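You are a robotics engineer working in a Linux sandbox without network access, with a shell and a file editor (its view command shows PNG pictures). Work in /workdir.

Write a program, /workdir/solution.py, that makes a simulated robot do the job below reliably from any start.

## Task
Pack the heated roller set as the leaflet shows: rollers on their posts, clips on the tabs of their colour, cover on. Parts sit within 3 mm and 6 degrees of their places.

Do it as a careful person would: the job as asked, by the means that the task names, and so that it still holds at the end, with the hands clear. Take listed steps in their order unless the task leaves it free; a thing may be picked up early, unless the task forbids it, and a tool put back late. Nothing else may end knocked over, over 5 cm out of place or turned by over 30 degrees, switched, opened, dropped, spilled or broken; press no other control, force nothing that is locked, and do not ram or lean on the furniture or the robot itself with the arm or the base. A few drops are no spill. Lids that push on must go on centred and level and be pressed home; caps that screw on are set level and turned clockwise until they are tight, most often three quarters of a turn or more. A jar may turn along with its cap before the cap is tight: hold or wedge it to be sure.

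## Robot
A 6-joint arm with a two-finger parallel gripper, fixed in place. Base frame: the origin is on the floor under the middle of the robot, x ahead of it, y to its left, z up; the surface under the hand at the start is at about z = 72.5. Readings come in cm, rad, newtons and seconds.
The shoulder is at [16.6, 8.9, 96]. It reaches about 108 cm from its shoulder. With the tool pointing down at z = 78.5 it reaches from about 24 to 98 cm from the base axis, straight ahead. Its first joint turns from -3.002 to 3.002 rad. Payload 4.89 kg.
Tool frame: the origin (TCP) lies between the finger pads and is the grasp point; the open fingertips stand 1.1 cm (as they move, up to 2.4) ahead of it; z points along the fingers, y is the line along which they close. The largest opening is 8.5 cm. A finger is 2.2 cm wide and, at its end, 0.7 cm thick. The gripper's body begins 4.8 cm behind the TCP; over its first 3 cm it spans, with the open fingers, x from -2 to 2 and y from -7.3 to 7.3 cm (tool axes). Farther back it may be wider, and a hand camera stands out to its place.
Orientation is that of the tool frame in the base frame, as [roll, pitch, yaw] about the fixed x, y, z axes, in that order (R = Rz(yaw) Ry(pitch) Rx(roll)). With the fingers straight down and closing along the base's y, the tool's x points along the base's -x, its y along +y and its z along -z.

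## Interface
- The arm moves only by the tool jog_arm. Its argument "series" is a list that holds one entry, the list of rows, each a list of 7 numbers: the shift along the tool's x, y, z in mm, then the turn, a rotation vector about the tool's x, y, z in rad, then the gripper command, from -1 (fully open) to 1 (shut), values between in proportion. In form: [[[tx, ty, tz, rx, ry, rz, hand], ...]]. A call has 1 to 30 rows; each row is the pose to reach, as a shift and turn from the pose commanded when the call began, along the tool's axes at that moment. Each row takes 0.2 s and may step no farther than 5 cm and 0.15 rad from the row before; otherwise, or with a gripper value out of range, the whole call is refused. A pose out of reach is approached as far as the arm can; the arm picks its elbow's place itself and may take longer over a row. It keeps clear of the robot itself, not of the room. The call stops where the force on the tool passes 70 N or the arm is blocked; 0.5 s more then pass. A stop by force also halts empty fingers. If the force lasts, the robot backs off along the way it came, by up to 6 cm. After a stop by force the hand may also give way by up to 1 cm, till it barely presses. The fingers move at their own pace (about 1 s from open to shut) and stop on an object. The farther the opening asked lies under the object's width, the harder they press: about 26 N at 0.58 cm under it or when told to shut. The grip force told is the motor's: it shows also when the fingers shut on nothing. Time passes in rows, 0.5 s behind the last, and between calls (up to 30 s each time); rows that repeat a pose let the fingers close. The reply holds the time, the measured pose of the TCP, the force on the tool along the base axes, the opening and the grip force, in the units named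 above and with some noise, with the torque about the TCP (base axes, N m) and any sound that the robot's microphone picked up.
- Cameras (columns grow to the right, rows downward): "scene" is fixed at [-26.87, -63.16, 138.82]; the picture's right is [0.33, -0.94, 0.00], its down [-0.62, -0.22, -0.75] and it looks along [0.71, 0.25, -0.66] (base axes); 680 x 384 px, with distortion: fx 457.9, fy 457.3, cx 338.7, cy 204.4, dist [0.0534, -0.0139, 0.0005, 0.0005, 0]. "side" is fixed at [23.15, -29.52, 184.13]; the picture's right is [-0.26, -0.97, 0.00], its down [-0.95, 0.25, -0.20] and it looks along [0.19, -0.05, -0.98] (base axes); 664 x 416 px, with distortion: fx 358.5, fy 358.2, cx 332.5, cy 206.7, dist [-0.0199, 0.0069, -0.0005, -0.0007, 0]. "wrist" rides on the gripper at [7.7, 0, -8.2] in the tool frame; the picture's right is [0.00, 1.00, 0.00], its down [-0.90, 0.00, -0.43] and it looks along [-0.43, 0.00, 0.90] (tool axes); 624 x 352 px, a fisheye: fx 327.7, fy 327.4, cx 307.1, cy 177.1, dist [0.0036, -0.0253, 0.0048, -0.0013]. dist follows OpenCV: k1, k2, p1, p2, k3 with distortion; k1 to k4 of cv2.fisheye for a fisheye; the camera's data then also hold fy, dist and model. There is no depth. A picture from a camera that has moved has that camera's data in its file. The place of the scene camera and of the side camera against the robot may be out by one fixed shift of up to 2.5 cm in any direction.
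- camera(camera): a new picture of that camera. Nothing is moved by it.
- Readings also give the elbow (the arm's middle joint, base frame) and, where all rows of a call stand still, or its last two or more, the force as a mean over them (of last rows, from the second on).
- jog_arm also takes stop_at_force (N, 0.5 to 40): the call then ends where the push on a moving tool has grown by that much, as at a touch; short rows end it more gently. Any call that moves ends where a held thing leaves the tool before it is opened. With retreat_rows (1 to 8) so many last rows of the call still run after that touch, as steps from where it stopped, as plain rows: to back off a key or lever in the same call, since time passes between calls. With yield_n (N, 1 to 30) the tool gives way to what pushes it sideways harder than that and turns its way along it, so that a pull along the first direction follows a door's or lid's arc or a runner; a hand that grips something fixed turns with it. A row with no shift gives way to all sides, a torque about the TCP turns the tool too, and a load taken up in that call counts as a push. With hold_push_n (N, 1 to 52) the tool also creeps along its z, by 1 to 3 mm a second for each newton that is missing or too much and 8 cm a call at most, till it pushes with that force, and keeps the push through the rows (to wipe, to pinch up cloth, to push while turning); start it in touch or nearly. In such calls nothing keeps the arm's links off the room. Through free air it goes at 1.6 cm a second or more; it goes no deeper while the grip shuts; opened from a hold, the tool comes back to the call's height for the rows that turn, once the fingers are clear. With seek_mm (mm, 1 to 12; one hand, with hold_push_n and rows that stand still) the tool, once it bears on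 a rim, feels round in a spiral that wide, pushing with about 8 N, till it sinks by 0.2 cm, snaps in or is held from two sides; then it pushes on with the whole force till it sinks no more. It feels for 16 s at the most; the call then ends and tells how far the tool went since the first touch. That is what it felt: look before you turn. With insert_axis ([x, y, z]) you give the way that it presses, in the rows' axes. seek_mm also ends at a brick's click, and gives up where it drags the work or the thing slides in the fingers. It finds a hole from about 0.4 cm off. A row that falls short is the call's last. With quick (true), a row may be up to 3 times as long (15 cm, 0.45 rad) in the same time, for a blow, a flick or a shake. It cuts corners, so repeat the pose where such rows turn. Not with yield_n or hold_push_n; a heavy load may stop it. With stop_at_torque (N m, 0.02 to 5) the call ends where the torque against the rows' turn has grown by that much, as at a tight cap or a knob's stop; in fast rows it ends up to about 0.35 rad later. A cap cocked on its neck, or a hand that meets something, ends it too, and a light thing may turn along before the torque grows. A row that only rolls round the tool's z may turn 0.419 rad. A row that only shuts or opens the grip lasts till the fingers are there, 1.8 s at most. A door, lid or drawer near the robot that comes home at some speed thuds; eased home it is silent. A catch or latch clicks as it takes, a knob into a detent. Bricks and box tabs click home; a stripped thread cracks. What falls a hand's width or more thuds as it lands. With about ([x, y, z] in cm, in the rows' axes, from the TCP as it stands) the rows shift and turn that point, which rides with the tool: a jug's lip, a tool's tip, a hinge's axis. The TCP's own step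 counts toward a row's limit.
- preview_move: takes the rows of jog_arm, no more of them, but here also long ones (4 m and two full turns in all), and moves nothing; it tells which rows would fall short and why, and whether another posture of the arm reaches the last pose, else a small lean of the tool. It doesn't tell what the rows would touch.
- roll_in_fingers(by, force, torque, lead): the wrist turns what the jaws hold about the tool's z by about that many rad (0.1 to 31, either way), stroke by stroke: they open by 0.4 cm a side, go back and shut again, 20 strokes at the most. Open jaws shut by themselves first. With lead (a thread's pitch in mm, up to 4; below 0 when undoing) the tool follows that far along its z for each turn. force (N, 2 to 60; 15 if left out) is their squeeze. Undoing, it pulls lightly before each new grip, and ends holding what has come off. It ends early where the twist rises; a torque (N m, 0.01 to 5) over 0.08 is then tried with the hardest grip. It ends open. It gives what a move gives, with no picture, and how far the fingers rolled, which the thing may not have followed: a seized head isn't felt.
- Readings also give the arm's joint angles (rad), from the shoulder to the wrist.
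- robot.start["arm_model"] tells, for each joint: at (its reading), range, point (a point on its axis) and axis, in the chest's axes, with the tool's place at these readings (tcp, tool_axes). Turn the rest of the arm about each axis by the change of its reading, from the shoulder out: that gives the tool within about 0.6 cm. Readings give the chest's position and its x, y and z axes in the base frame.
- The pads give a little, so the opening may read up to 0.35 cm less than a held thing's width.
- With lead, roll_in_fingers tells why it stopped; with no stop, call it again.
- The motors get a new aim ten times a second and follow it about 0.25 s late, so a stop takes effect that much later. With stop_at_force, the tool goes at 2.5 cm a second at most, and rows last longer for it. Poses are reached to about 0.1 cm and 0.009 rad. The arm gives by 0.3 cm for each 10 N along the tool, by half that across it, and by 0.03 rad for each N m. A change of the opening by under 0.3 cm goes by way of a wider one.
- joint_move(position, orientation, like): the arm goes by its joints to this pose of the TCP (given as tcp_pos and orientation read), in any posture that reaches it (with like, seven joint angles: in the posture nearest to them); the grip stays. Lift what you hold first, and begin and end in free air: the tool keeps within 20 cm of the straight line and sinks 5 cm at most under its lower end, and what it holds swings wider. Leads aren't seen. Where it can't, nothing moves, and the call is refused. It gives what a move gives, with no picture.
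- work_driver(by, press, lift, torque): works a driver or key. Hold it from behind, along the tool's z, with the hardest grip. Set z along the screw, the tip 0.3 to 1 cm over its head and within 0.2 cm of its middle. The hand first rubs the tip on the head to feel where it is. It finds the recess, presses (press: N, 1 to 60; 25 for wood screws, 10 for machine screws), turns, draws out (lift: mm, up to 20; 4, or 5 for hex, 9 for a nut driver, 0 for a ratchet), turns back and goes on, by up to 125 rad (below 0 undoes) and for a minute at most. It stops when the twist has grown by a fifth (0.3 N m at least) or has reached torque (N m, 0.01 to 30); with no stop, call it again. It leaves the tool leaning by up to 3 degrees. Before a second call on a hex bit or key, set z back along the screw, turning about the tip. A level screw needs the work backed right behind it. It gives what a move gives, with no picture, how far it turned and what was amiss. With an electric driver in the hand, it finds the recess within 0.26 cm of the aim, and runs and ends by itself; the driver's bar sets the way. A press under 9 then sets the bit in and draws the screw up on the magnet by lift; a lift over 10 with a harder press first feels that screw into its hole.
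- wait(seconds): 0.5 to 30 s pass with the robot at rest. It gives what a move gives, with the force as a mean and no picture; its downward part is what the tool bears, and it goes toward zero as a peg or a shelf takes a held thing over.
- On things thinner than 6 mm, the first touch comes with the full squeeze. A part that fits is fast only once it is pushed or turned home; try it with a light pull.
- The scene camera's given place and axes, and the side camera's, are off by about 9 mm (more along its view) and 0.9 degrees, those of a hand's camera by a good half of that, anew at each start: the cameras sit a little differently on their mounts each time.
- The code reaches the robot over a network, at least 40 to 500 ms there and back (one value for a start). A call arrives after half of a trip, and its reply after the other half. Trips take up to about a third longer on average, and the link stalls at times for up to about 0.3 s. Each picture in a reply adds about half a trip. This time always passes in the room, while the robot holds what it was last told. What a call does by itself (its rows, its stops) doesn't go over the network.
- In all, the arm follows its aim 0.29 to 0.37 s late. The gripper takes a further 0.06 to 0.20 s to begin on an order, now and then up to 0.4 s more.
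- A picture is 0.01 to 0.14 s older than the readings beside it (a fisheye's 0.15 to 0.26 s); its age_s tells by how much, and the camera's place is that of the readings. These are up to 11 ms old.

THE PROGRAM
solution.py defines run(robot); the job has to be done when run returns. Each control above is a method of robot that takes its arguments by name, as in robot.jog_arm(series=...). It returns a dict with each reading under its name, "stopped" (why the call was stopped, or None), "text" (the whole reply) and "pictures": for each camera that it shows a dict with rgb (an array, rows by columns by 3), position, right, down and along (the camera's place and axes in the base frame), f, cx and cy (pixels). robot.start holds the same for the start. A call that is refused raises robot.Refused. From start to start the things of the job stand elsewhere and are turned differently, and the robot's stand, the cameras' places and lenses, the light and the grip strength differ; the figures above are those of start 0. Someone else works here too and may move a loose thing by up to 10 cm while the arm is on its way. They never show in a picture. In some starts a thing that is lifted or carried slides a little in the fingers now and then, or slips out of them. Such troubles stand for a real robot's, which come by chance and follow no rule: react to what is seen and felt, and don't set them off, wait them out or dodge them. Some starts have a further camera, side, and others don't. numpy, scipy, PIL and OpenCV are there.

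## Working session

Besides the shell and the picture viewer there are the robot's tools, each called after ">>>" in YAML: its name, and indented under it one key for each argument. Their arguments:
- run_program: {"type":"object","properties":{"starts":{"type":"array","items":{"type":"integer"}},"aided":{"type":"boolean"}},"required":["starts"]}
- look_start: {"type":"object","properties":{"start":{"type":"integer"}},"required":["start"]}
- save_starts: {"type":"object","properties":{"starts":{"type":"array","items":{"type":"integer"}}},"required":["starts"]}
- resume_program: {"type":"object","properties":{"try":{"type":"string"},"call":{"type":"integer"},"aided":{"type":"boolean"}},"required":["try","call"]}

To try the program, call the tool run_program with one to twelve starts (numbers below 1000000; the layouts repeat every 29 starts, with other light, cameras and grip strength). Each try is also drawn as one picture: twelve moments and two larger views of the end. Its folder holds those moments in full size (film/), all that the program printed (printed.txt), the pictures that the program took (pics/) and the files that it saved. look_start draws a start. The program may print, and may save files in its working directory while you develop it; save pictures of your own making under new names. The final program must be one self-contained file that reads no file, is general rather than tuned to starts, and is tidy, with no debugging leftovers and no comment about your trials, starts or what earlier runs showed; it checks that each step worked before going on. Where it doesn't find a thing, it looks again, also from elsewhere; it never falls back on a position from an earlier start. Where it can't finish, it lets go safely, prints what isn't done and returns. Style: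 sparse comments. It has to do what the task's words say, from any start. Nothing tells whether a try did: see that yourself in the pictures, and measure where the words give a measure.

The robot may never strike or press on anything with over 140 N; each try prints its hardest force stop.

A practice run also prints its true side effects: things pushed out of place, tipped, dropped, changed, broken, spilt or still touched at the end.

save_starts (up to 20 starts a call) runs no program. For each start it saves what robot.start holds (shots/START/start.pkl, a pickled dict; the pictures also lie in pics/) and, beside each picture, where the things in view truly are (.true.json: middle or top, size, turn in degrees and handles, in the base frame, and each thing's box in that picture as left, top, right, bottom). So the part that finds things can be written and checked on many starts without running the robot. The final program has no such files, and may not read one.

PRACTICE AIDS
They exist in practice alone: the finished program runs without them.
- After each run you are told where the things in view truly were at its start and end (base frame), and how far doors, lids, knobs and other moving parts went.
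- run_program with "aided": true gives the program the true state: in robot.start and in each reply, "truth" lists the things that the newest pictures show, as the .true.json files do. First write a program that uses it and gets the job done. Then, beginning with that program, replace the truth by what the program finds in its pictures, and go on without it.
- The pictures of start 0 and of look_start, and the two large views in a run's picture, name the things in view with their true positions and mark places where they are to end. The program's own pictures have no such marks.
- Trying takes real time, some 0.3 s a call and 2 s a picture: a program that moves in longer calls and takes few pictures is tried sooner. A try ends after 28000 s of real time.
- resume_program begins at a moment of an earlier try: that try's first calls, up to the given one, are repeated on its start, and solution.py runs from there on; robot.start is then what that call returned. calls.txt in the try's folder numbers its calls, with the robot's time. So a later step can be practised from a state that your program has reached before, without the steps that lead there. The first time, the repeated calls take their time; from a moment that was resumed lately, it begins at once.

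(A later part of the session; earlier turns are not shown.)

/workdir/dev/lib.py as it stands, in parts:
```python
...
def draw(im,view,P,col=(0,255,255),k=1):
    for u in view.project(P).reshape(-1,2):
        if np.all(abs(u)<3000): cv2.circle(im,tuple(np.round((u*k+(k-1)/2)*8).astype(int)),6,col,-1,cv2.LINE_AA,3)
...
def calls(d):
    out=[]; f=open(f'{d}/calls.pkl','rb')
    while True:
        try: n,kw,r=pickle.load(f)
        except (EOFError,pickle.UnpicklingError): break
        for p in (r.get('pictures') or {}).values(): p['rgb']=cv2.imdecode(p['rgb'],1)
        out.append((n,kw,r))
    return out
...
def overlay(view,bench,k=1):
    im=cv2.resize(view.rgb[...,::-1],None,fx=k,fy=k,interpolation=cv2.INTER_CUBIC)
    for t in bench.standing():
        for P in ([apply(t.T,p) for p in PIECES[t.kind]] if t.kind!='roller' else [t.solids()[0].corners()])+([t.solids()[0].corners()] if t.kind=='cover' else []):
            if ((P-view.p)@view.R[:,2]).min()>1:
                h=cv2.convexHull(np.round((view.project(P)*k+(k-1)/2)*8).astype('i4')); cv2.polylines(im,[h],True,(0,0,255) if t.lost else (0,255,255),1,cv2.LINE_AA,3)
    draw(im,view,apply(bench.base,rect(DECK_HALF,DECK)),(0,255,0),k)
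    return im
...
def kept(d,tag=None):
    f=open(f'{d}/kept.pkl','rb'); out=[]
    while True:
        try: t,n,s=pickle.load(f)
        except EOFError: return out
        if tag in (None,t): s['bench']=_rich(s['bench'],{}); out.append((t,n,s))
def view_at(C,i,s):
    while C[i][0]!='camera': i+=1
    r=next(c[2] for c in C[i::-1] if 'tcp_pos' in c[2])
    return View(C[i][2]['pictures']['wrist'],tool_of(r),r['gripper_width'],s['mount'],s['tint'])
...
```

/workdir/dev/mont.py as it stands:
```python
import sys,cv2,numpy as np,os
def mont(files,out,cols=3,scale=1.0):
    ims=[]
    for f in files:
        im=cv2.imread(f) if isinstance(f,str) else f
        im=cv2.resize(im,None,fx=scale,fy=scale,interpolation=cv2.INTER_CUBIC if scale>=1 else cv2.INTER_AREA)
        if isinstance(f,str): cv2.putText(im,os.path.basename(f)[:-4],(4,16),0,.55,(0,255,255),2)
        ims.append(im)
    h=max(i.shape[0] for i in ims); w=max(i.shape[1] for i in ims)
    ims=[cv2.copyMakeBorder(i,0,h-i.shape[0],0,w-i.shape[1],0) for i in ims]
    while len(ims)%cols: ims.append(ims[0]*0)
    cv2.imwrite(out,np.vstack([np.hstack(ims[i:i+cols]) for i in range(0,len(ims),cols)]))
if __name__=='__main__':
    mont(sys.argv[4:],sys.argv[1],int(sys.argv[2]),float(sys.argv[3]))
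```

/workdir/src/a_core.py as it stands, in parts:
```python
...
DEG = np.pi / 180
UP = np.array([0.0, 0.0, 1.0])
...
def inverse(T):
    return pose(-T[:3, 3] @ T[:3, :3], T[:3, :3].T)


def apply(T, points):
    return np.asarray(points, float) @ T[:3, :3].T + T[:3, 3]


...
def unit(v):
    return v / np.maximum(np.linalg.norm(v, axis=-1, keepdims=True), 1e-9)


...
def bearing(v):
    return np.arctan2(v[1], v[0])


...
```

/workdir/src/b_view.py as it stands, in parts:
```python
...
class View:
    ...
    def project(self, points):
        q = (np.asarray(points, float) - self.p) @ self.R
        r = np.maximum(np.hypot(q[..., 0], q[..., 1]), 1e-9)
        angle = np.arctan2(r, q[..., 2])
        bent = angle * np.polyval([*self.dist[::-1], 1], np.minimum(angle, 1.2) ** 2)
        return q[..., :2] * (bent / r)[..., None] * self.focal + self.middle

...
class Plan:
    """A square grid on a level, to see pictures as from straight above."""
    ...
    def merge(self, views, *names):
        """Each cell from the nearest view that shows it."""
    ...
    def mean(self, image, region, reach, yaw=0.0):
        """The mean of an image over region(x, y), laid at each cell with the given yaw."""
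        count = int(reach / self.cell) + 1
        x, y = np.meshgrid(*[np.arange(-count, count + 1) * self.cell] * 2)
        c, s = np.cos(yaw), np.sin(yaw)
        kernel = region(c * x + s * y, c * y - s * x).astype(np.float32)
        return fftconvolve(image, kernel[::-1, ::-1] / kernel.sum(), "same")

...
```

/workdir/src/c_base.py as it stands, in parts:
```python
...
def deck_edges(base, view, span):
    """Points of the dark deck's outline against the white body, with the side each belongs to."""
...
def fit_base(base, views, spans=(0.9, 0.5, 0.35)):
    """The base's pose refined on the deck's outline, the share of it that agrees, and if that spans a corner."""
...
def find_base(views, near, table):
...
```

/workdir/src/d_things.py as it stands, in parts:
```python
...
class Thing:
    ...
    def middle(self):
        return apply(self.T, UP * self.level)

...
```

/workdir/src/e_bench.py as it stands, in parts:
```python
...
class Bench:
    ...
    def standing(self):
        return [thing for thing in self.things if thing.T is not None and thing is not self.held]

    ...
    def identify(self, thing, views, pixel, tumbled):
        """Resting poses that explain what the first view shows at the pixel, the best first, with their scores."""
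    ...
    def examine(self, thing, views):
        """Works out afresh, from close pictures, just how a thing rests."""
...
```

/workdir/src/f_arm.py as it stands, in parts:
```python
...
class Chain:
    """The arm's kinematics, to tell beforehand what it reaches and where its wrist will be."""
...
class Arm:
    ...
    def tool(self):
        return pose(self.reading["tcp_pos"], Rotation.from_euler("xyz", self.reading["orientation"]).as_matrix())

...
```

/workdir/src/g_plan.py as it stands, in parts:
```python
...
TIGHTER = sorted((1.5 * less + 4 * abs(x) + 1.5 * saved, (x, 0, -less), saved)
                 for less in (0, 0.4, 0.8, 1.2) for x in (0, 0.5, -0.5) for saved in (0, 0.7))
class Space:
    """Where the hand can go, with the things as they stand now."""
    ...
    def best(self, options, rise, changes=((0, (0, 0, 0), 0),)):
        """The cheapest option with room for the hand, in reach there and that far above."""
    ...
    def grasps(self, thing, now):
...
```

View /workdir/view/a.png

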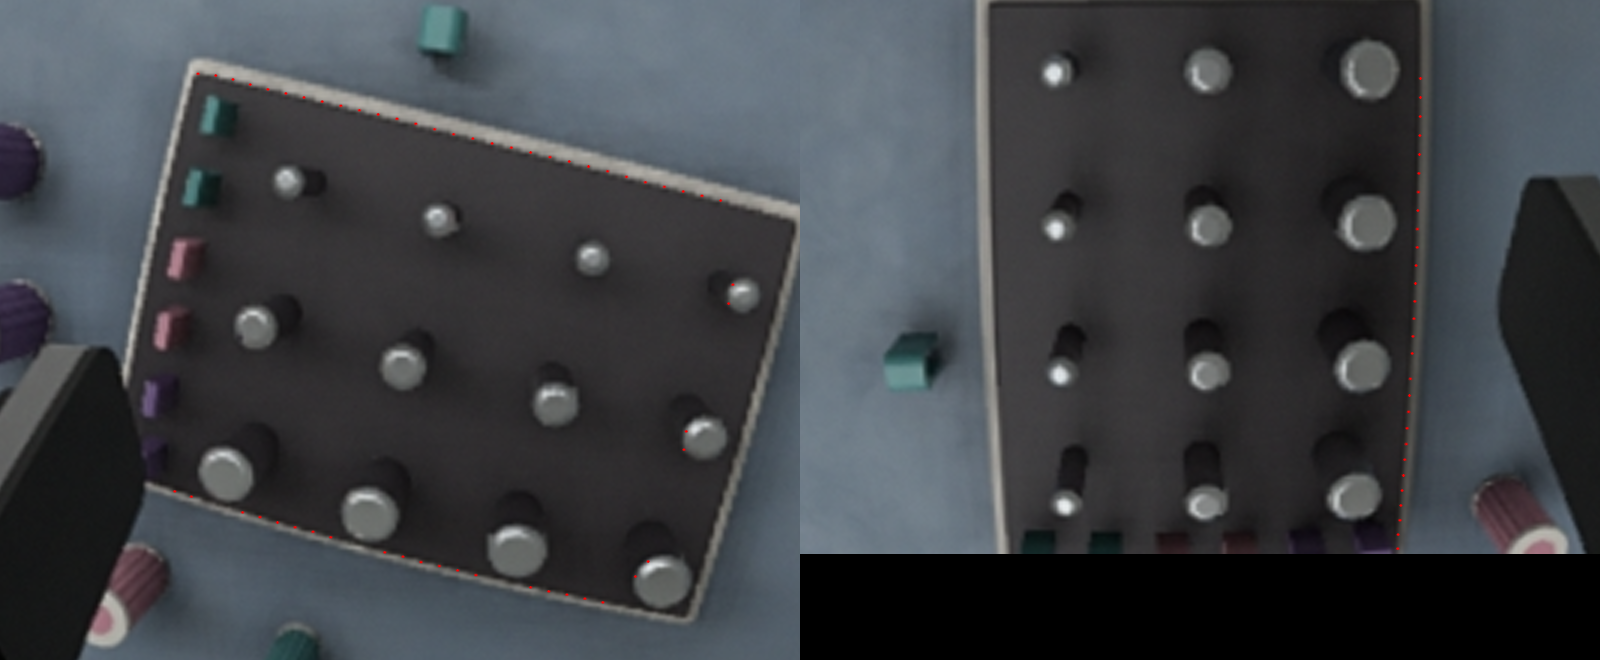

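```bash
cd /workdir; grep -E "pink clip|search|BLOCKED|no route|settle" runs/012_start48/log.txt | cut -c1-130 | awk 'NR<14||NR>36' | head -30; echo; tail -32 runs/012_start49/log.txt | cut -c1-150; echo; sed -n '/grasp the cover/,$p' runs/012_start52/log.txt | cut -c1-150 | head -24
```

```text
 13   23   52 settle True [ 7.53  0.02 -7.46] [66.08 -9.56 72.97] -134.92 0.82 True
 20   46  101 settle True [ 7.32 -0.09 -7.07] [66.07 -9.54 72.5 ] -134.89 0.81 True
 20   46  103 blob a pink clip 1.02 [51.9  -0.18 72.5 ] [0. 0. 1.]
 20   46  103 found a pink clip [51.9  -0.18 72.5 ] [0. 0. 1.]
 20   46  104 blob a pink clip 1.01 [92.71 33.6  72.5 ] [0. 0. 1.]
 20   46  104 found a pink clip [92.71 33.6  72.5 ] [0. 0. 1.]
 54  129  267 examine a pink clip 1.016 [92.74 33.39 72.5 ] [0. 0. 1.]
 56  134  277 examine a pink clip 1.015 [92.77 33.25 72.5 ] [0. 0. 1.]
 58  140  287 examine a pink clip 1.011 [92.77 33.39 72.5 ] [0. 0. 1.]
 60  146  296 examine a pink clip 1.012 [92.76 33.28 72.5 ] [0. 0. 1.]
 72  174  345 examine a pink clip 1.009 [92.77 33.39 72.5 ] [0. 0. 1.]
 74  180  354 examine a pink clip 1.013 [92.77 33.29 72.5 ] [0. 0. 1.]
 76  185  363 examine a pink clip 1.012 [92.74 33.43 72.5 ] [0. 0. 1.]
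124  317  549 examine a pink clip 1.013 [92.75 33.41 72.5 ] [0. 0. 1.]
126  323  557 examine a pink clip 1.014 [92.79 33.27 72.5 ] [0. 0. 1.]
128  329  564 examine a pink clip 1.014 [92.76 33.41 72.5 ] [0. 0. 1.]
130  334  574 examine a pink clip 1.013 [92.76 33.28 72.5 ] [0. 0. 1.]
132  340  581 examine a pink clip 1.012 [92.75 33.4  72.5 ] [0. 0. 1.]
134  346  588 examine a pink clip 1.014 [92.76 33.27 72.5 ] [0. 0. 1.]
136  351  596 examine a pink clip 1.011 [92.75 33.4  72.5 ] [0. 0. 1.]
138  357  605 examine a pink clip 1.015 [92.77 33.27 72.5 ] [0. 0. 1.]
262  619 1086 sits a pink clip True False 1.0 [-0.02 -0.05] -3.8

126  324  596 grip a purple roller 0.99 0.991 [ 0.02  0.   -0.05] [0.   0.86 0.  ]
126  324  596 base [-0.2  -0.24] -1.4 0.16 True
128  329  608 place a purple roller True 1.0 [ 68.12 -50.22  81.75] [-0.16 -0.58 -0.8 ]
130  335  620 grip a purple roller 0.99 0.991 [ 0.02  0.   -0.05] [0.   0.88 0.  ]
130  335  620 base [-0.22  0.01] -0.15 0.11 False
132  341  632 place a purple roller True 1.0 [ 68.12 -50.27  81.75] [-0.16 -0.58 -0.8 ]
134  347  645 grip a purple roller 0.99 0.991 [ 0.06  0.   -0.04] [-0.  -0.3 -0. ]
134  347  645 base [-0.64 -0.2 ] -1.6 0.12 False
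138  356  668 place a purple roller True 0.9 [ 66.85 -51.56  81.75] [-0.15 -0.58 -0.8 ]
140  363  680 grip a purple roller 0.989 0.99 [ 0.12  0.   -0.04] [-0.   -0.48 -0.  ]
140  363  681 base [-0.22 -0.23] -1.49 0.15 False
146  378  715 place a purple roller True 1.0 [ 66.83 -51.52  81.75] [-0.15 -0.58 -0.8 ]
148  384  728 grip a purple roller 0.99 0.991 [ 0.12 -0.   -0.04] [-0.   -0.52  0.  ]
148  384  728 base [-0.07 -0.03] -0.4 0.17 False
154  399  764 place a purple roller True 1.0 [ 66.84 -51.55  81.75] [-0.16 -0.58 -0.8 ]
156  404  777 grip a purple roller 0.989 0.99 [ 0.13  0.   -0.04] [ 0.   -0.49  0.  ]
156  404  777 base [-0.1  -0.05] -0.39 0.19 False
158  410  790 place a purple roller True 1.0 [ 68.2  -50.27  81.75] [-0.16 -0.58 -0.8 ]
160  416  802 grip a purple roller 0.987 0.991 [ 0.08 -0.   -0.04] [-0.   -1.17 -0.  ]
160  416  802 base [-0.   -0.21] -1.12 0.11 False
164  425  825 place a purple roller True 0.9 [ 66.85 -51.53  81.75] [-0.16 -0.58 -0.8 ]
166  432  836 grip a purple roller 0.987 0.991 [ 0.08  0.   -0.04] [-0.   -1.22 -0.  ]
166  432  836 base [-0.05 -0.01] -0.14 0.18 False
168  437  845 place a purple roller True 1.0 [ 68.18 -50.17  81.75] [-0.15 -0.58 -0.8 ]
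170  443  855 grip a purple roller 0.987 0.991 [ 0.09  0.   -0.05] [-0.   -1.05  0.  ]
170  443  855 base [0.   0.04] -0.21 0.12 False
174  453  877 place a purple roller True 0.9 [ 66.86 -51.52  81.75] [-0.15 -0.58 -0.8 ]
176  459  889 grip a purple roller 0.987 0.99 [ 0.1  -0.   -0.05] [ 0.  -1.2  0. ]
176  459  889 base [-0.03 -0.03] -0.26 0.17 False
182  474  919 place a purple roller True 1.0 [ 66.86 -51.58  81.75] [-0.16 -0.58 -0.8 ]
184  479  930 grip a purple roller 0.987 0.991 [ 0.09  0.   -0.05] [-0.   -1.09  0.  ]
184  479  930 base [-0.23 -0.27] -1.59 0.17 True

221  479  938 grasp the cover 0.1 [ 80.99 -27.8   83.03] [ 0.  0. -1.] 3.0
223  484  943 closed 1.61 [ 0.1  -0.03 -0.13]
223  484  943 place the cover True 1.0 [ 51.89 -44.97  85.9 ] [ 0.  0. -1.]
225  488  955 grip the cover 0.879 0.967 [5.97 0.   0.43] [ -0.   -41.26   0.  ]
225  488  955 SLID
225  488  955 place the cover False 3.4 [ 28.3  -72.93  84.  ] [-0.11 -0.65 -0.75]
227  496  969 lower 5.1 [-0.05 -0.08] True [0.0, -0.8, -2.1] 1.61
228  497  970 place the cover False 1.8 [ 28.3  -72.93  84.  ] [-0.11 -0.65 -0.75]
230  502  977 lower 5.11 [0.05 0.09] True [0.8, -0.2, -2.2] 1.61
231  503  979 place the cover False 1.8 [ 28.3  -72.93  84.  ] [-0.11 -0.65 -0.75]
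233  507  985 lower 5.14 [ 0.14 -0.06] True [-0.5, 1.1, -2.3] 1.61
234  508  987 place the cover False 1.8 [ 28.3  -72.93  84.  ] [-0.11 -0.65 -0.75]
236  512  995 lower 5.1 [-0.17  0.02] True [0.1, 1.4, -2.3] 1.61
237  513  997 place the cover False 1.8 [ 28.3  -72.93  84.  ] [-0.11 -0.65 -0.75]
239  518 1006 lower 5.08 [0.08 0.01] True [-0.5, -0.3, -3.1] 1.61
240  519 1008 place the cover False 1.8 [ 28.3  -72.93  84.  ] [-0.11 -0.65 -0.75]
242  523 1016 lower 5.08 [ 0.02 -0.05] True [-0.9, -0.3, -2.9] 1.61
243  524 1019 place the cover False 1.8 [ 28.3  -72.93  84.  ] [-0.11 -0.65 -0.75]
245  528 1027 lower 5.08 [0.08 0.05] True [-0.1, -0.1, -2.4] 1.61
246  530 1030 place the cover False 1.8 [ 28.3  -72.93  84.  ] [-0.11 -0.65 -0.75]
248  534 1039 lower 5.07 [ 0.09 -0.01] True [-0.4, -0.2, -2.6] 1.61
249  535 1041 place the cover False 1.8 [ 28.3  -72.93  84.  ] [-0.11 -0.65 -0.75]
251  539 1050 lower 5.06 [-0.14 -0.05] True [-0.3, -0.5, -2.5] 1.61
252  540 1052 place the cover False 1.8 [ 28.3  -72.93  84.  ] [-0.11 -0.65 -0.75]
```

View /workdir/runs/012_start48/film.png

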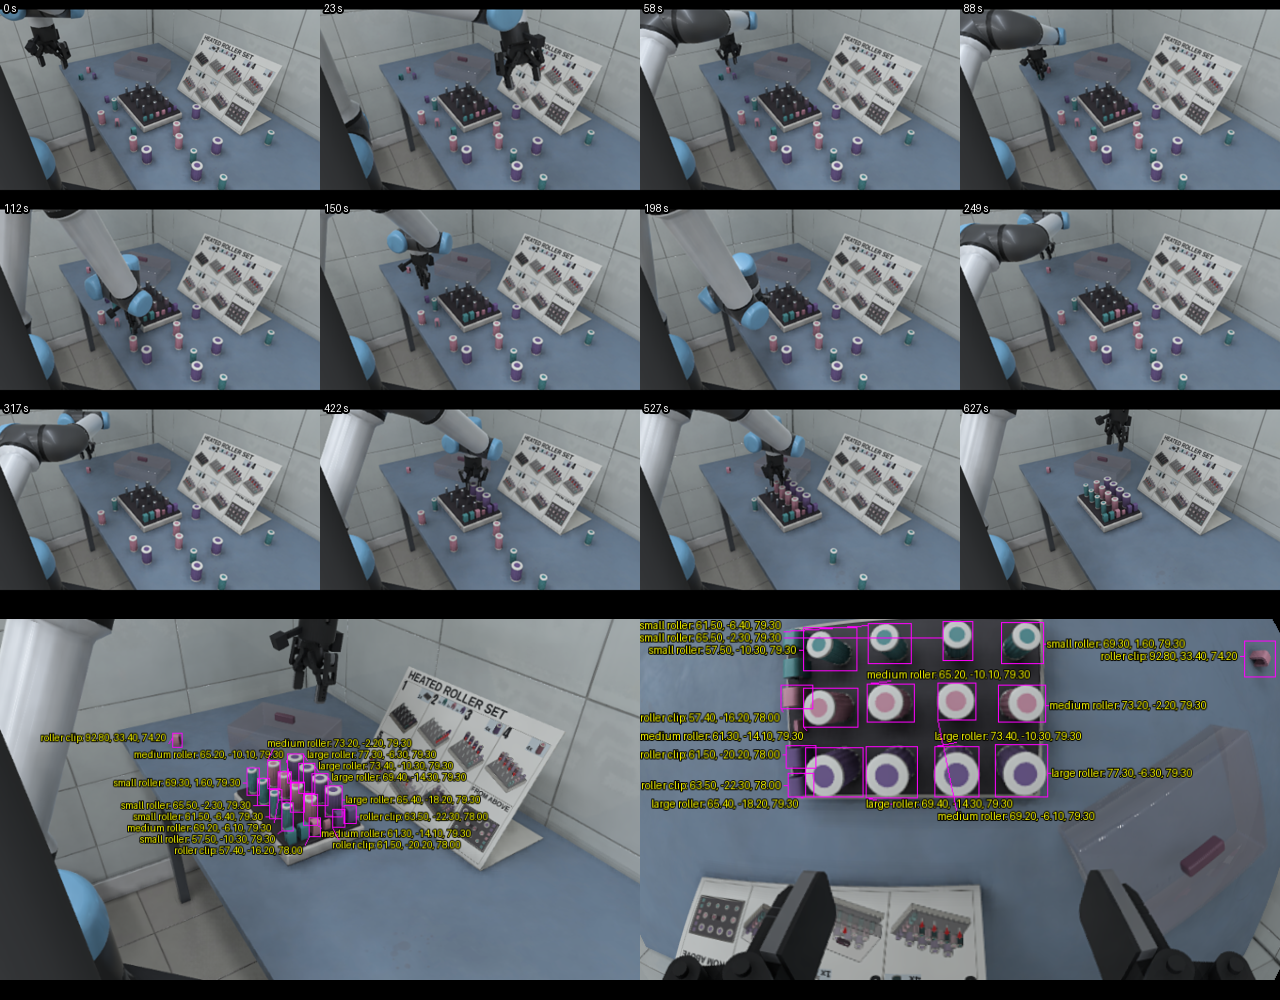

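```bash
cd /workdir/dev; cat > t23.py <<'E'
from lib import *
d='../runs/012_start48'
C=calls(d); ch=Chain(C[0][2])
for _,n,s in kept(d,'approach'):
    if n in (54,56,58,60):
        B=s['bench']; th=min((t for t in B.things if t.kind=='clip'),key=lambda t:np.linalg.norm(t.T[:2,3]-(92.7,33.4)))
        v=view_at(C,n,s); B.examine(th,[v]); sp=Space(B,ch,[th]); g=sp.best(sp.grasps(th,s['aim']),13,TIGHTER)
        print(n,'yaw',bearing(th.T[:,0])/DEG,'aim z',s['aim'][:3,2],'y',s['aim'][:3,1],'->',round(g.cost,2),g.tool[:3,3],g.tool[:3,2],g.tool[:3,1])
ims=[]
for d,n0 in (('../runs/012_start49',130),('../runs/012_start52',225)):
    C=calls(d)
    for _,n,s in kept(d,'grip'):
        if n==n0:
            v=view_at(C,n,s); B=s['bench']; th=B.held; th.T=v.tool@s['held']; B.held=None
            ims.append(overlay(v,B,2)[:,200:1050])
cv2.imwrite('/workdir/view/a.png',np.hstack(ims))
E
python t23.py
```

```text
examine a pink clip 1.016 [92.74 33.39 72.5 ] [0. 0. 1.]
54 yaw 96.14634857002001 aim z [ 0.12 -0.01 -0.99] y [0.09 1.   0.  ] -> 3.64 [92.81 32.74 75.83] [-0.05  0.47 -0.88] [0.99 0.11 0.  ]
examine a pink clip 1.015 [92.77 33.25 72.5 ] [0. 0. 1.]
56 yaw 4.568855200856284 aim z [-0.05  0.47 -0.88] y [0.99 0.11 0.  ] -> 0.97 [92.6  33.24 75.99] [ 0.12  0.01 -0.99] [-0.08  1.    0.  ]
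examine a pink clip 1.011 [92.77 33.39 72.5 ] [0. 0. 1.]
58 yaw 94.93016389691024 aim z [ 0.12  0.01 -0.99] y [-0.08  1.   -0.  ] -> 3.68 [92.83 32.74 75.83] [-0.04  0.47 -0.88] [1.   0.09 0.  ]
examine a pink clip 1.012 [92.76 33.28 72.5 ] [0. 0. 1.]
60 yaw 4.731594880722154 aim z [-0.04  0.47 -0.88] y [ 1.    0.09 -0.  ] -> 0.98 [92.59 33.27 75.99] [ 0.12  0.01 -0.99] [-0.08  1.    0.  ]
```

View /workdir/view/a.png

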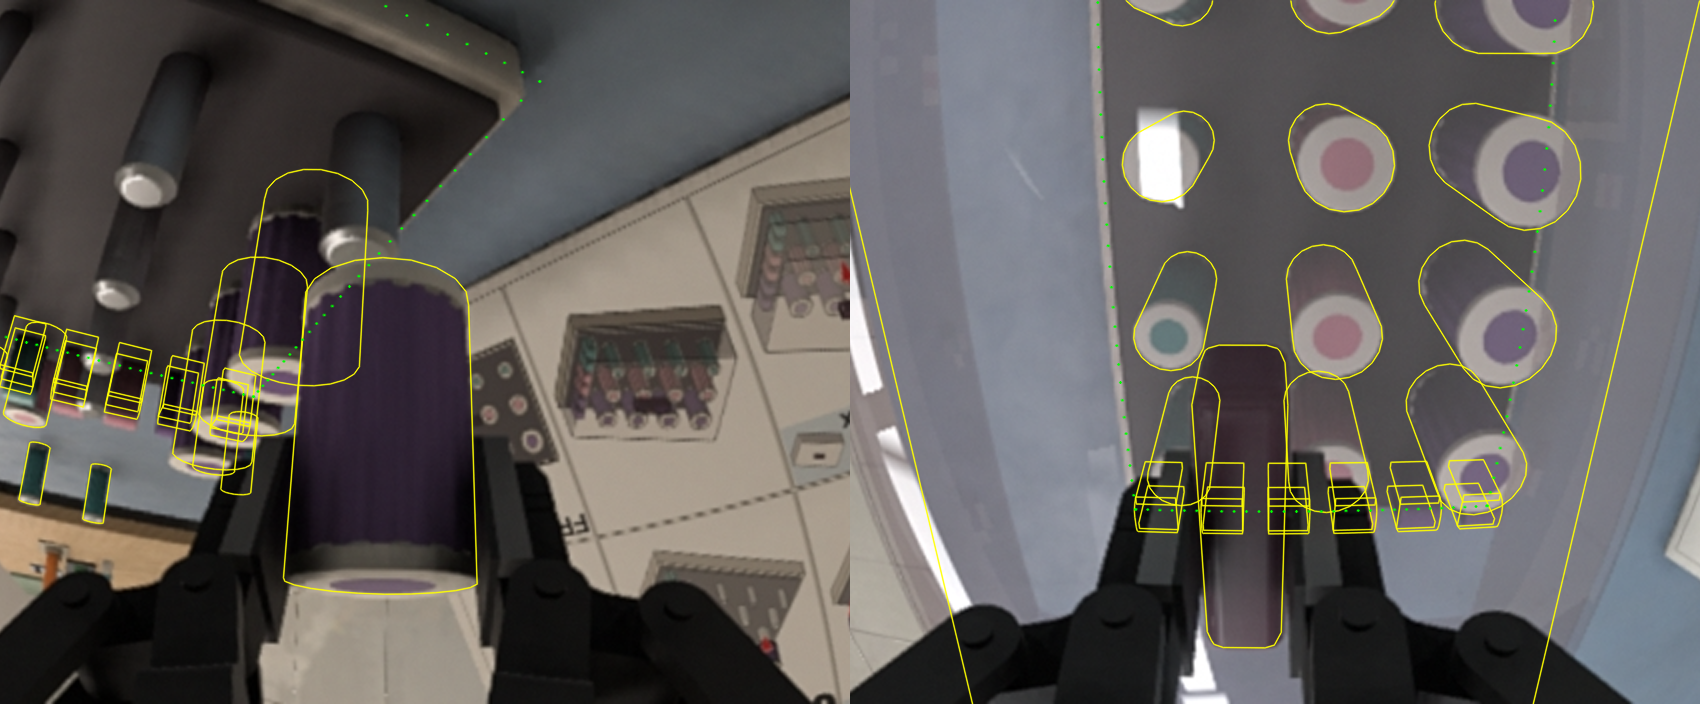

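```bash
cd /workdir; grep -h "grip the cover" runs/01[012]_*/log.txt | cut -c30- | head -24; echo; grep -h -B1 "SLID" runs/012_start5[0134]/log.txt | grep grip; grep -h -B1 "SLID" runs/012_start47/log.txt | grep grip | head; echo; grep -E "base " runs/012_start49/log.txt | head -14 | cut -c1-80; cat runs/011_*/log.txt runs/012_start5*/log.txt | grep " base " | awk '{print $(NF-1), $NF}' | python -c "
import sys,numpy as np
L=[l.split() for l in sys.stdin]; s=np.array([float(a) for a,b in L]); c=np.array([b=='True' for a,b in L]); print(len(s),np.percentile(s,(0,1,5,25,50,75)),c.mean())"
```

```text
0.923 0.924 [ 0.26  0.   -0.13] [ 0.   -1.87  0.  ]
0.992 0.995 [-0.52  0.    0.11] [0.   2.55 0.  ]
0.995 0.995 [-0.14  0.    0.05] [ 0.    0.74 -0.  ]
0.991 0.992 [-0.27  0.   -0.01] [0.   1.63 0.  ]
0.994 0.994 [ 0.32  0.   -0.11] [ 0.   -1.84 -0.  ]
0.995 0.995 [-0.21  0.    0.06] [-0.    1.26 -0.  ]
0.925 0.928 [0.71 0.   0.14] [ 0.   -3.82  0.  ]
0.991 0.993 [-0.31  0.    0.09] [ 0.    1.43 -0.  ]
0.988 0.99 [-0.09  0.    0.11] [0.   0.56 0.  ]
0.991 0.991 [-0.26  0.    0.1 ] [ 0.    1.24 -0.  ]
0.992 0.993 [-0.26  0.    0.13] [-0.    1.39 -0.  ]
0.879 0.967 [5.97 0.   0.43] [ -0.   -41.26   0.  ]
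0.979 0.992 [ 0.16  0.   -0.39] [-0.  -0.6 -0. ]
0.924 0.929 [0.37 0.   0.05] [ 0.   -1.64 -0.  ]
0.881 0.894 [-0.16  0.   -0.71] [0.   0.27 0.  ]
0.994 0.995 [-0.26  0.    0.06] [ 0.    1.56 -0.  ]
0.992 0.993 [-0.12  0.    0.05] [-0.    0.57  0.  ]
0.993 0.993 [ 0.27 -0.   -0.07] [ 0.   -1.47 -0.  ]

108  257  500 grip a purple roller 0.682 0.985 [-0.02  0.   -0.97] [-0.   -0.53 -0.  ]
 66  172  334 grip a purple clip 0.93 0.987 [-0.04 -0.    0.2 ] [-0.    3.57 -0.  ]
119  289  540 grip a purple roller 0.839 0.983 [ 0.03  0.   -0.62] [-0.    0.16 -0.  ]
201  452  851 grip a teal roller 0.708 0.985 [-0.05  0.   -0.85] [-0.   -0.24 -0.  ]
 96  235  459 grip a purple roller 0.813 0.985 [ 0.01  0.   -0.51] [-0.   -1.37  0.  ]

 26   73  153 base [ 0.   -0.05] 0.03 0.65 True
 36   96  198 base [-0.02 -0.01] -0.04 0.6 True
 46  123  251 base [-0.05  0.02] -0.01 0.71 True
 56  146  297 base [-0.03  0.03] -0.08 0.88 True
 66  171  339 base [0.   0.02] -0.04 0.71 True
 80  208  401 base [-0.01 -0.01] 0.02 0.72 True
 94  241  458 base [-0.03  0.04] -0.08 0.61 True
104  265  499 base [-0.04  0.01] -0.12 0.6 True
114  292  541 base [ 0.03 -0.03] -0.2 0.57 True
126  324  596 base [-0.2  -0.24] -1.4 0.16 True
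130  335  620 base [-0.22  0.01] -0.15 0.11 False
134  347  645 base [-0.64 -0.2 ] -1.6 0.12 False
140  363  681 base [-0.22 -0.23] -1.49 0.15 False
148  384  728 base [-0.07 -0.03] -0.4 0.17 False
311 [0.22  0.282 0.44  0.535 0.6   0.71 ] 0.9485530546623794
```

```bash
cd /workdir/dev; cat > t24.py <<'E'
from lib import *
import lib
lib.log=lambda *a:None
R=[]
for d in sorted(glob.glob('../runs/011_*'))+['../runs/012_start48']:
    C=calls(d)
    for _,n,s in kept(d,'approach'):
        B=s['bench']; tip=s['aim'][:3,3]
        th=min(B.standing(),key=lambda t:np.linalg.norm(t.middle[:2]-tip[:2]))
        if th.kind!='clip' or not th.upright: continue
        v=view_at(C,n,s); f=B.identify(th,[v],v.project(th.middle),False)
        y=np.array([bearing(T[:,0]) for _,T in f]); other=[sc for (sc,_),yy in zip(f,y) if abs(np.sin(yy-y[0]))>0.7]
        e=unit(apply(inverse(f[0][1]),v.p)-UP*1.7)
        R.append((e[2],f[0][0]-max(other,default=0),f[0][0],abs(np.sin(y[0]-bearing(th.T[:,0])))>0.7,abs(e[0]),abs(e[1])))
R=np.array(sorted(R)); np.set_printoptions(precision=3); print(len(R)); print(R[R[:,1]<0.02]); print(np.percentile(R[:,1],(10,25,50,75)), R[:,3].sum(), R[R[:,3]>0])
E
time python t24.py
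```

```text
94
[[0.989 0.003 1.016 1.    0.008 0.145]
 [0.99  0.005 1.015 1.    0.007 0.144]
 [0.99  0.004 1.011 1.    0.009 0.144]
 [0.99  0.002 1.014 1.    0.008 0.142]
 [0.99  0.004 1.015 1.    0.005 0.142]
 [0.99  0.004 1.017 1.    0.006 0.142]
 [0.99  0.005 1.013 1.    0.008 0.141]
 [0.99  0.004 1.014 1.    0.008 0.141]
 [0.99  0.005 1.015 1.    0.005 0.139]
 [0.99  0.003 1.014 1.    0.005 0.139]
 [0.99  0.004 1.017 1.    0.013 0.138]
 [0.99  0.004 1.013 1.    0.001 0.138]
 [0.99  0.003 1.012 1.    0.003 0.138]
 [0.99  0.004 1.015 1.    0.007 0.137]
 [0.991 0.005 1.013 1.    0.005 0.137]
 [0.991 0.004 1.014 1.    0.007 0.137]
 [1.    0.003 1.019 0.    0.011 0.014]]
[0.004 0.048 0.071 0.084] 35.0 [[0.873 0.092 1.012 1.    0.012 0.487]
 [0.873 0.09  1.014 1.    0.011 0.487]
 [0.874 0.091 1.011 1.    0.014 0.486]
 [0.874 0.089 1.011 1.    0.006 0.485]
 [0.875 0.089 1.012 1.    0.015 0.485]
 [0.875 0.089 1.011 1.    0.019 0.484]
 [0.875 0.091 1.013 1.    0.01  0.483]
 [0.875 0.09  1.009 1.    0.005 0.484]
 [0.875 0.079 1.016 1.    0.091 0.475]
 [0.875 0.092 1.011 1.    0.012 0.483]
 [0.876 0.093 1.013 1.    0.008 0.483]
 [0.876 0.091 1.014 1.    0.005 0.483]
 [0.876 0.089 1.015 1.    0.014 0.482]
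 [0.877 0.091 1.012 1.    0.006 0.481]
 [0.877 0.093 1.012 1.    0.005 0.48 ]
 [0.879 0.091 1.014 1.    0.003 0.478]
 [0.906 0.083 1.014 1.    0.016 0.423]
 [0.906 0.089 1.017 1.    0.005 0.423]
 [0.917 0.038 0.998 1.    0.399 0.011]
 [0.989 0.003 1.016 1.    0.008 0.145]
 [0.99  0.005 1.015 1.    0.007 0.144]
 [0.99  0.004 1.011 1.    0.009 0.144]
 [0.99  0.002 1.014 1.    0.008 0.142]
 [0.99  0.004 1.015 1.    0.005 0.142]
 [0.99  0.004 1.017 1.    0.006 0.142]
 [0.99  0.005 1.013 1.    0.008 0.141]
 [0.99  0.004 1.014 1.    0.008 0.141]
 [0.99  0.005 1.015 1.    0.005 0.139]
 [0.99  0.003 1.014 1.    0.005 0.139]
 [0.99  0.004 1.017 1.    0.013 0.138]
 [0.99  0.004 1.013 1.    0.001 0.138]
 [0.99  0.003 1.012 1.    0.003 0.138]
 [0.99  0.004 1.015 1.    0.007 0.137]
 [0.991 0.005 1.013 1.    0.005 0.137]
 [0.991 0.004 1.014 1.    0.007 0.137]]
real	0m24.056s
user	0m22.790s
sys	0m1.244s
```

```bash
cd /workdir/dev; cat > t25.py <<'E'
from lib import *
d='../runs/012_start49'; C=calls(d); s=kept(d,'survey')[0][2]; base=s['bench'].base; ims=[]
for n in (128,132):
    v=view_at(C,n,s); b=find_base([v],base[:3,3],base[2,3]); print(n,None if b is None else (inverse(base)@b)[:2,3],fit_base(base,[v])[1:])
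    im=cv2.resize(v.rgb[...,::-1],None,fx=2,fy=2,interpolation=cv2.INTER_CUBIC); draw(im,v,deck_edges(base,v,0.9)[0],(0,0,255),2)
    pl=Plan(base[:3,3],base[2,3]+3.4,24,0.4); dk,pa=pl.merge([v],'dark','pale')
    ims.append(np.hstack([im[100:600,300:1000],cv2.resize((np.dstack([dk,pa,pa])*255).astype('u1'),(500,500),interpolation=0)]))
cv2.imwrite('/workdir/view/a.png',ims[0])
E
python t25.py
```

```text
128 [-1.85 -0.06] (np.float64(0.6424242424242425), np.True_)
132 [-1.81 -0.03] (np.float64(0.6687116564417178), np.True_)
```

View /workdir/view/a.png

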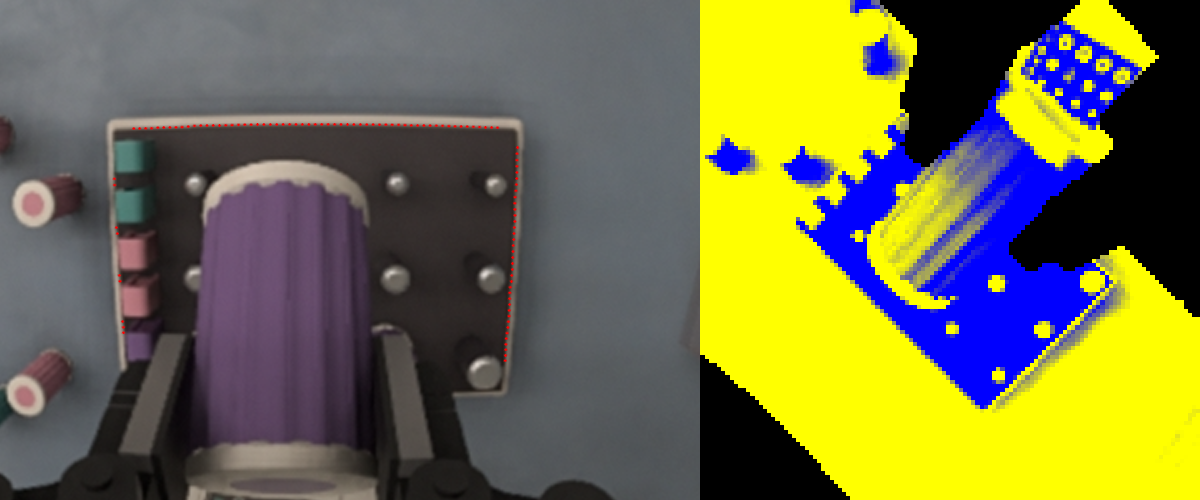

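```bash
cd /workdir; sed -n '/grasp the cover/,$p' runs/012_start50/log.txt | cut -c1-150; echo; grep -A3 SLIPPED runs/012_start54/log.txt | cut -c1-130; sed -n '/lost the cover/,$p' runs/012_start54/log.txt | cut -c1-150 | head -5; grep -c SLIPPED runs/012_*/log.txt | tr '\n' ' '
```

```text
214  474  901 grasp the cover 0.0 [ 64.6  -21.1   83.07] [ 0.  0. -1.] 3.0
216  479  905 closed 1.58 [ 0.03 -0.01  0.02]
216  479  905 place the cover True 1.0 [ 52.   -44.91  86.09] [-0. -0. -1.]
217  481  907   stopped: stopped in row 8: the held thing left the tool; the commanded pose is now the measured one []
217  481  907 SLIPPED the cover [ 63.22 -24.73  94.21] stopped in row 8: the held thing left the tool; the commanded pose is now the measured one
217  481  907 search ['the cover'] [ 63.22 -24.73  72.56]
219  485  914 blob the cover 1.02 [ 65.1  -20.1   72.56] [0. 0. 1.]
219  485  914 found the cover [ 65.1  -20.1   72.56] [0. 0. 1.]
221  490  921 examine the cover 1.018 [ 65.07 -20.15  72.56] [0. 0. 1.]
221  490  921 grasp the cover 0.0 [ 65.07 -20.15  83.07] [ 0.  0. -1.] 3.0
223  494  925 closed 1.6 [-0.08 -0.16  0.02]
223  494  925 place the cover True 1.0 [ 51.92 -44.99  86.09] [ 0.  0. -1.]
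225  499  935 grip the cover 0.991 0.991 [-0.26  0.    0.1 ] [ 0.    1.24 -0.  ]
226  505  945 lower 0.03 [0.09 0.11] True [0.5, -0.5, -3.1] 1.6
229  507  952 sits the cover True False 1.0 [-0.13 -0.01] 0.1

157  374  711 SLIPPED a pink roller [ 53.37 -50.7   89.04] stopped in row 12: the held thing left the tool; the commanded pose is 
157  374  711 search ['a pink roller'] [ 53.37 -50.7   72.56]
159  379  717 blob a pink roller 0.99 [ 41.29 -64.14  74.01] [-0.71 -0.7   0.  ]
159  379  717 found a pink roller [ 41.29 -64.14  74.01] [-0.71 -0.7   0.  ]
234  551 1023 lost the cover [ 86.74 -33.71  72.56] 0.0
234  551 1023 blob the cover 0.99 [ 78.11 -33.78  72.56] [0. 0. 1.]
234  551 1023 found the cover [ 78.11 -33.78  72.56] [0. 0. 1.]
234  551 1023 examine the cover 0.991 [ 78.11 -33.78  72.56] [0. 0. 1.]
236  554 1029 examine the cover 1.018 [ 78.12 -33.77  72.56] [0. 0. 1.]
runs/012_start47/log.txt:0 runs/012_start48/log.txt:0 runs/012_start49/log.txt:0 runs/012_start50/log.txt:1 runs/012_start51/log.txt:0 runs/012_start52/log.txt:0 runs/012_start53/log.txt:0 runs/012_start54/log.txt:1 runs/012_start55/log.txt:0 runs/012_start56/log.txt:0 runs/012_start57/log.txt:0 runs/012_start59/log.txt:0 
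```

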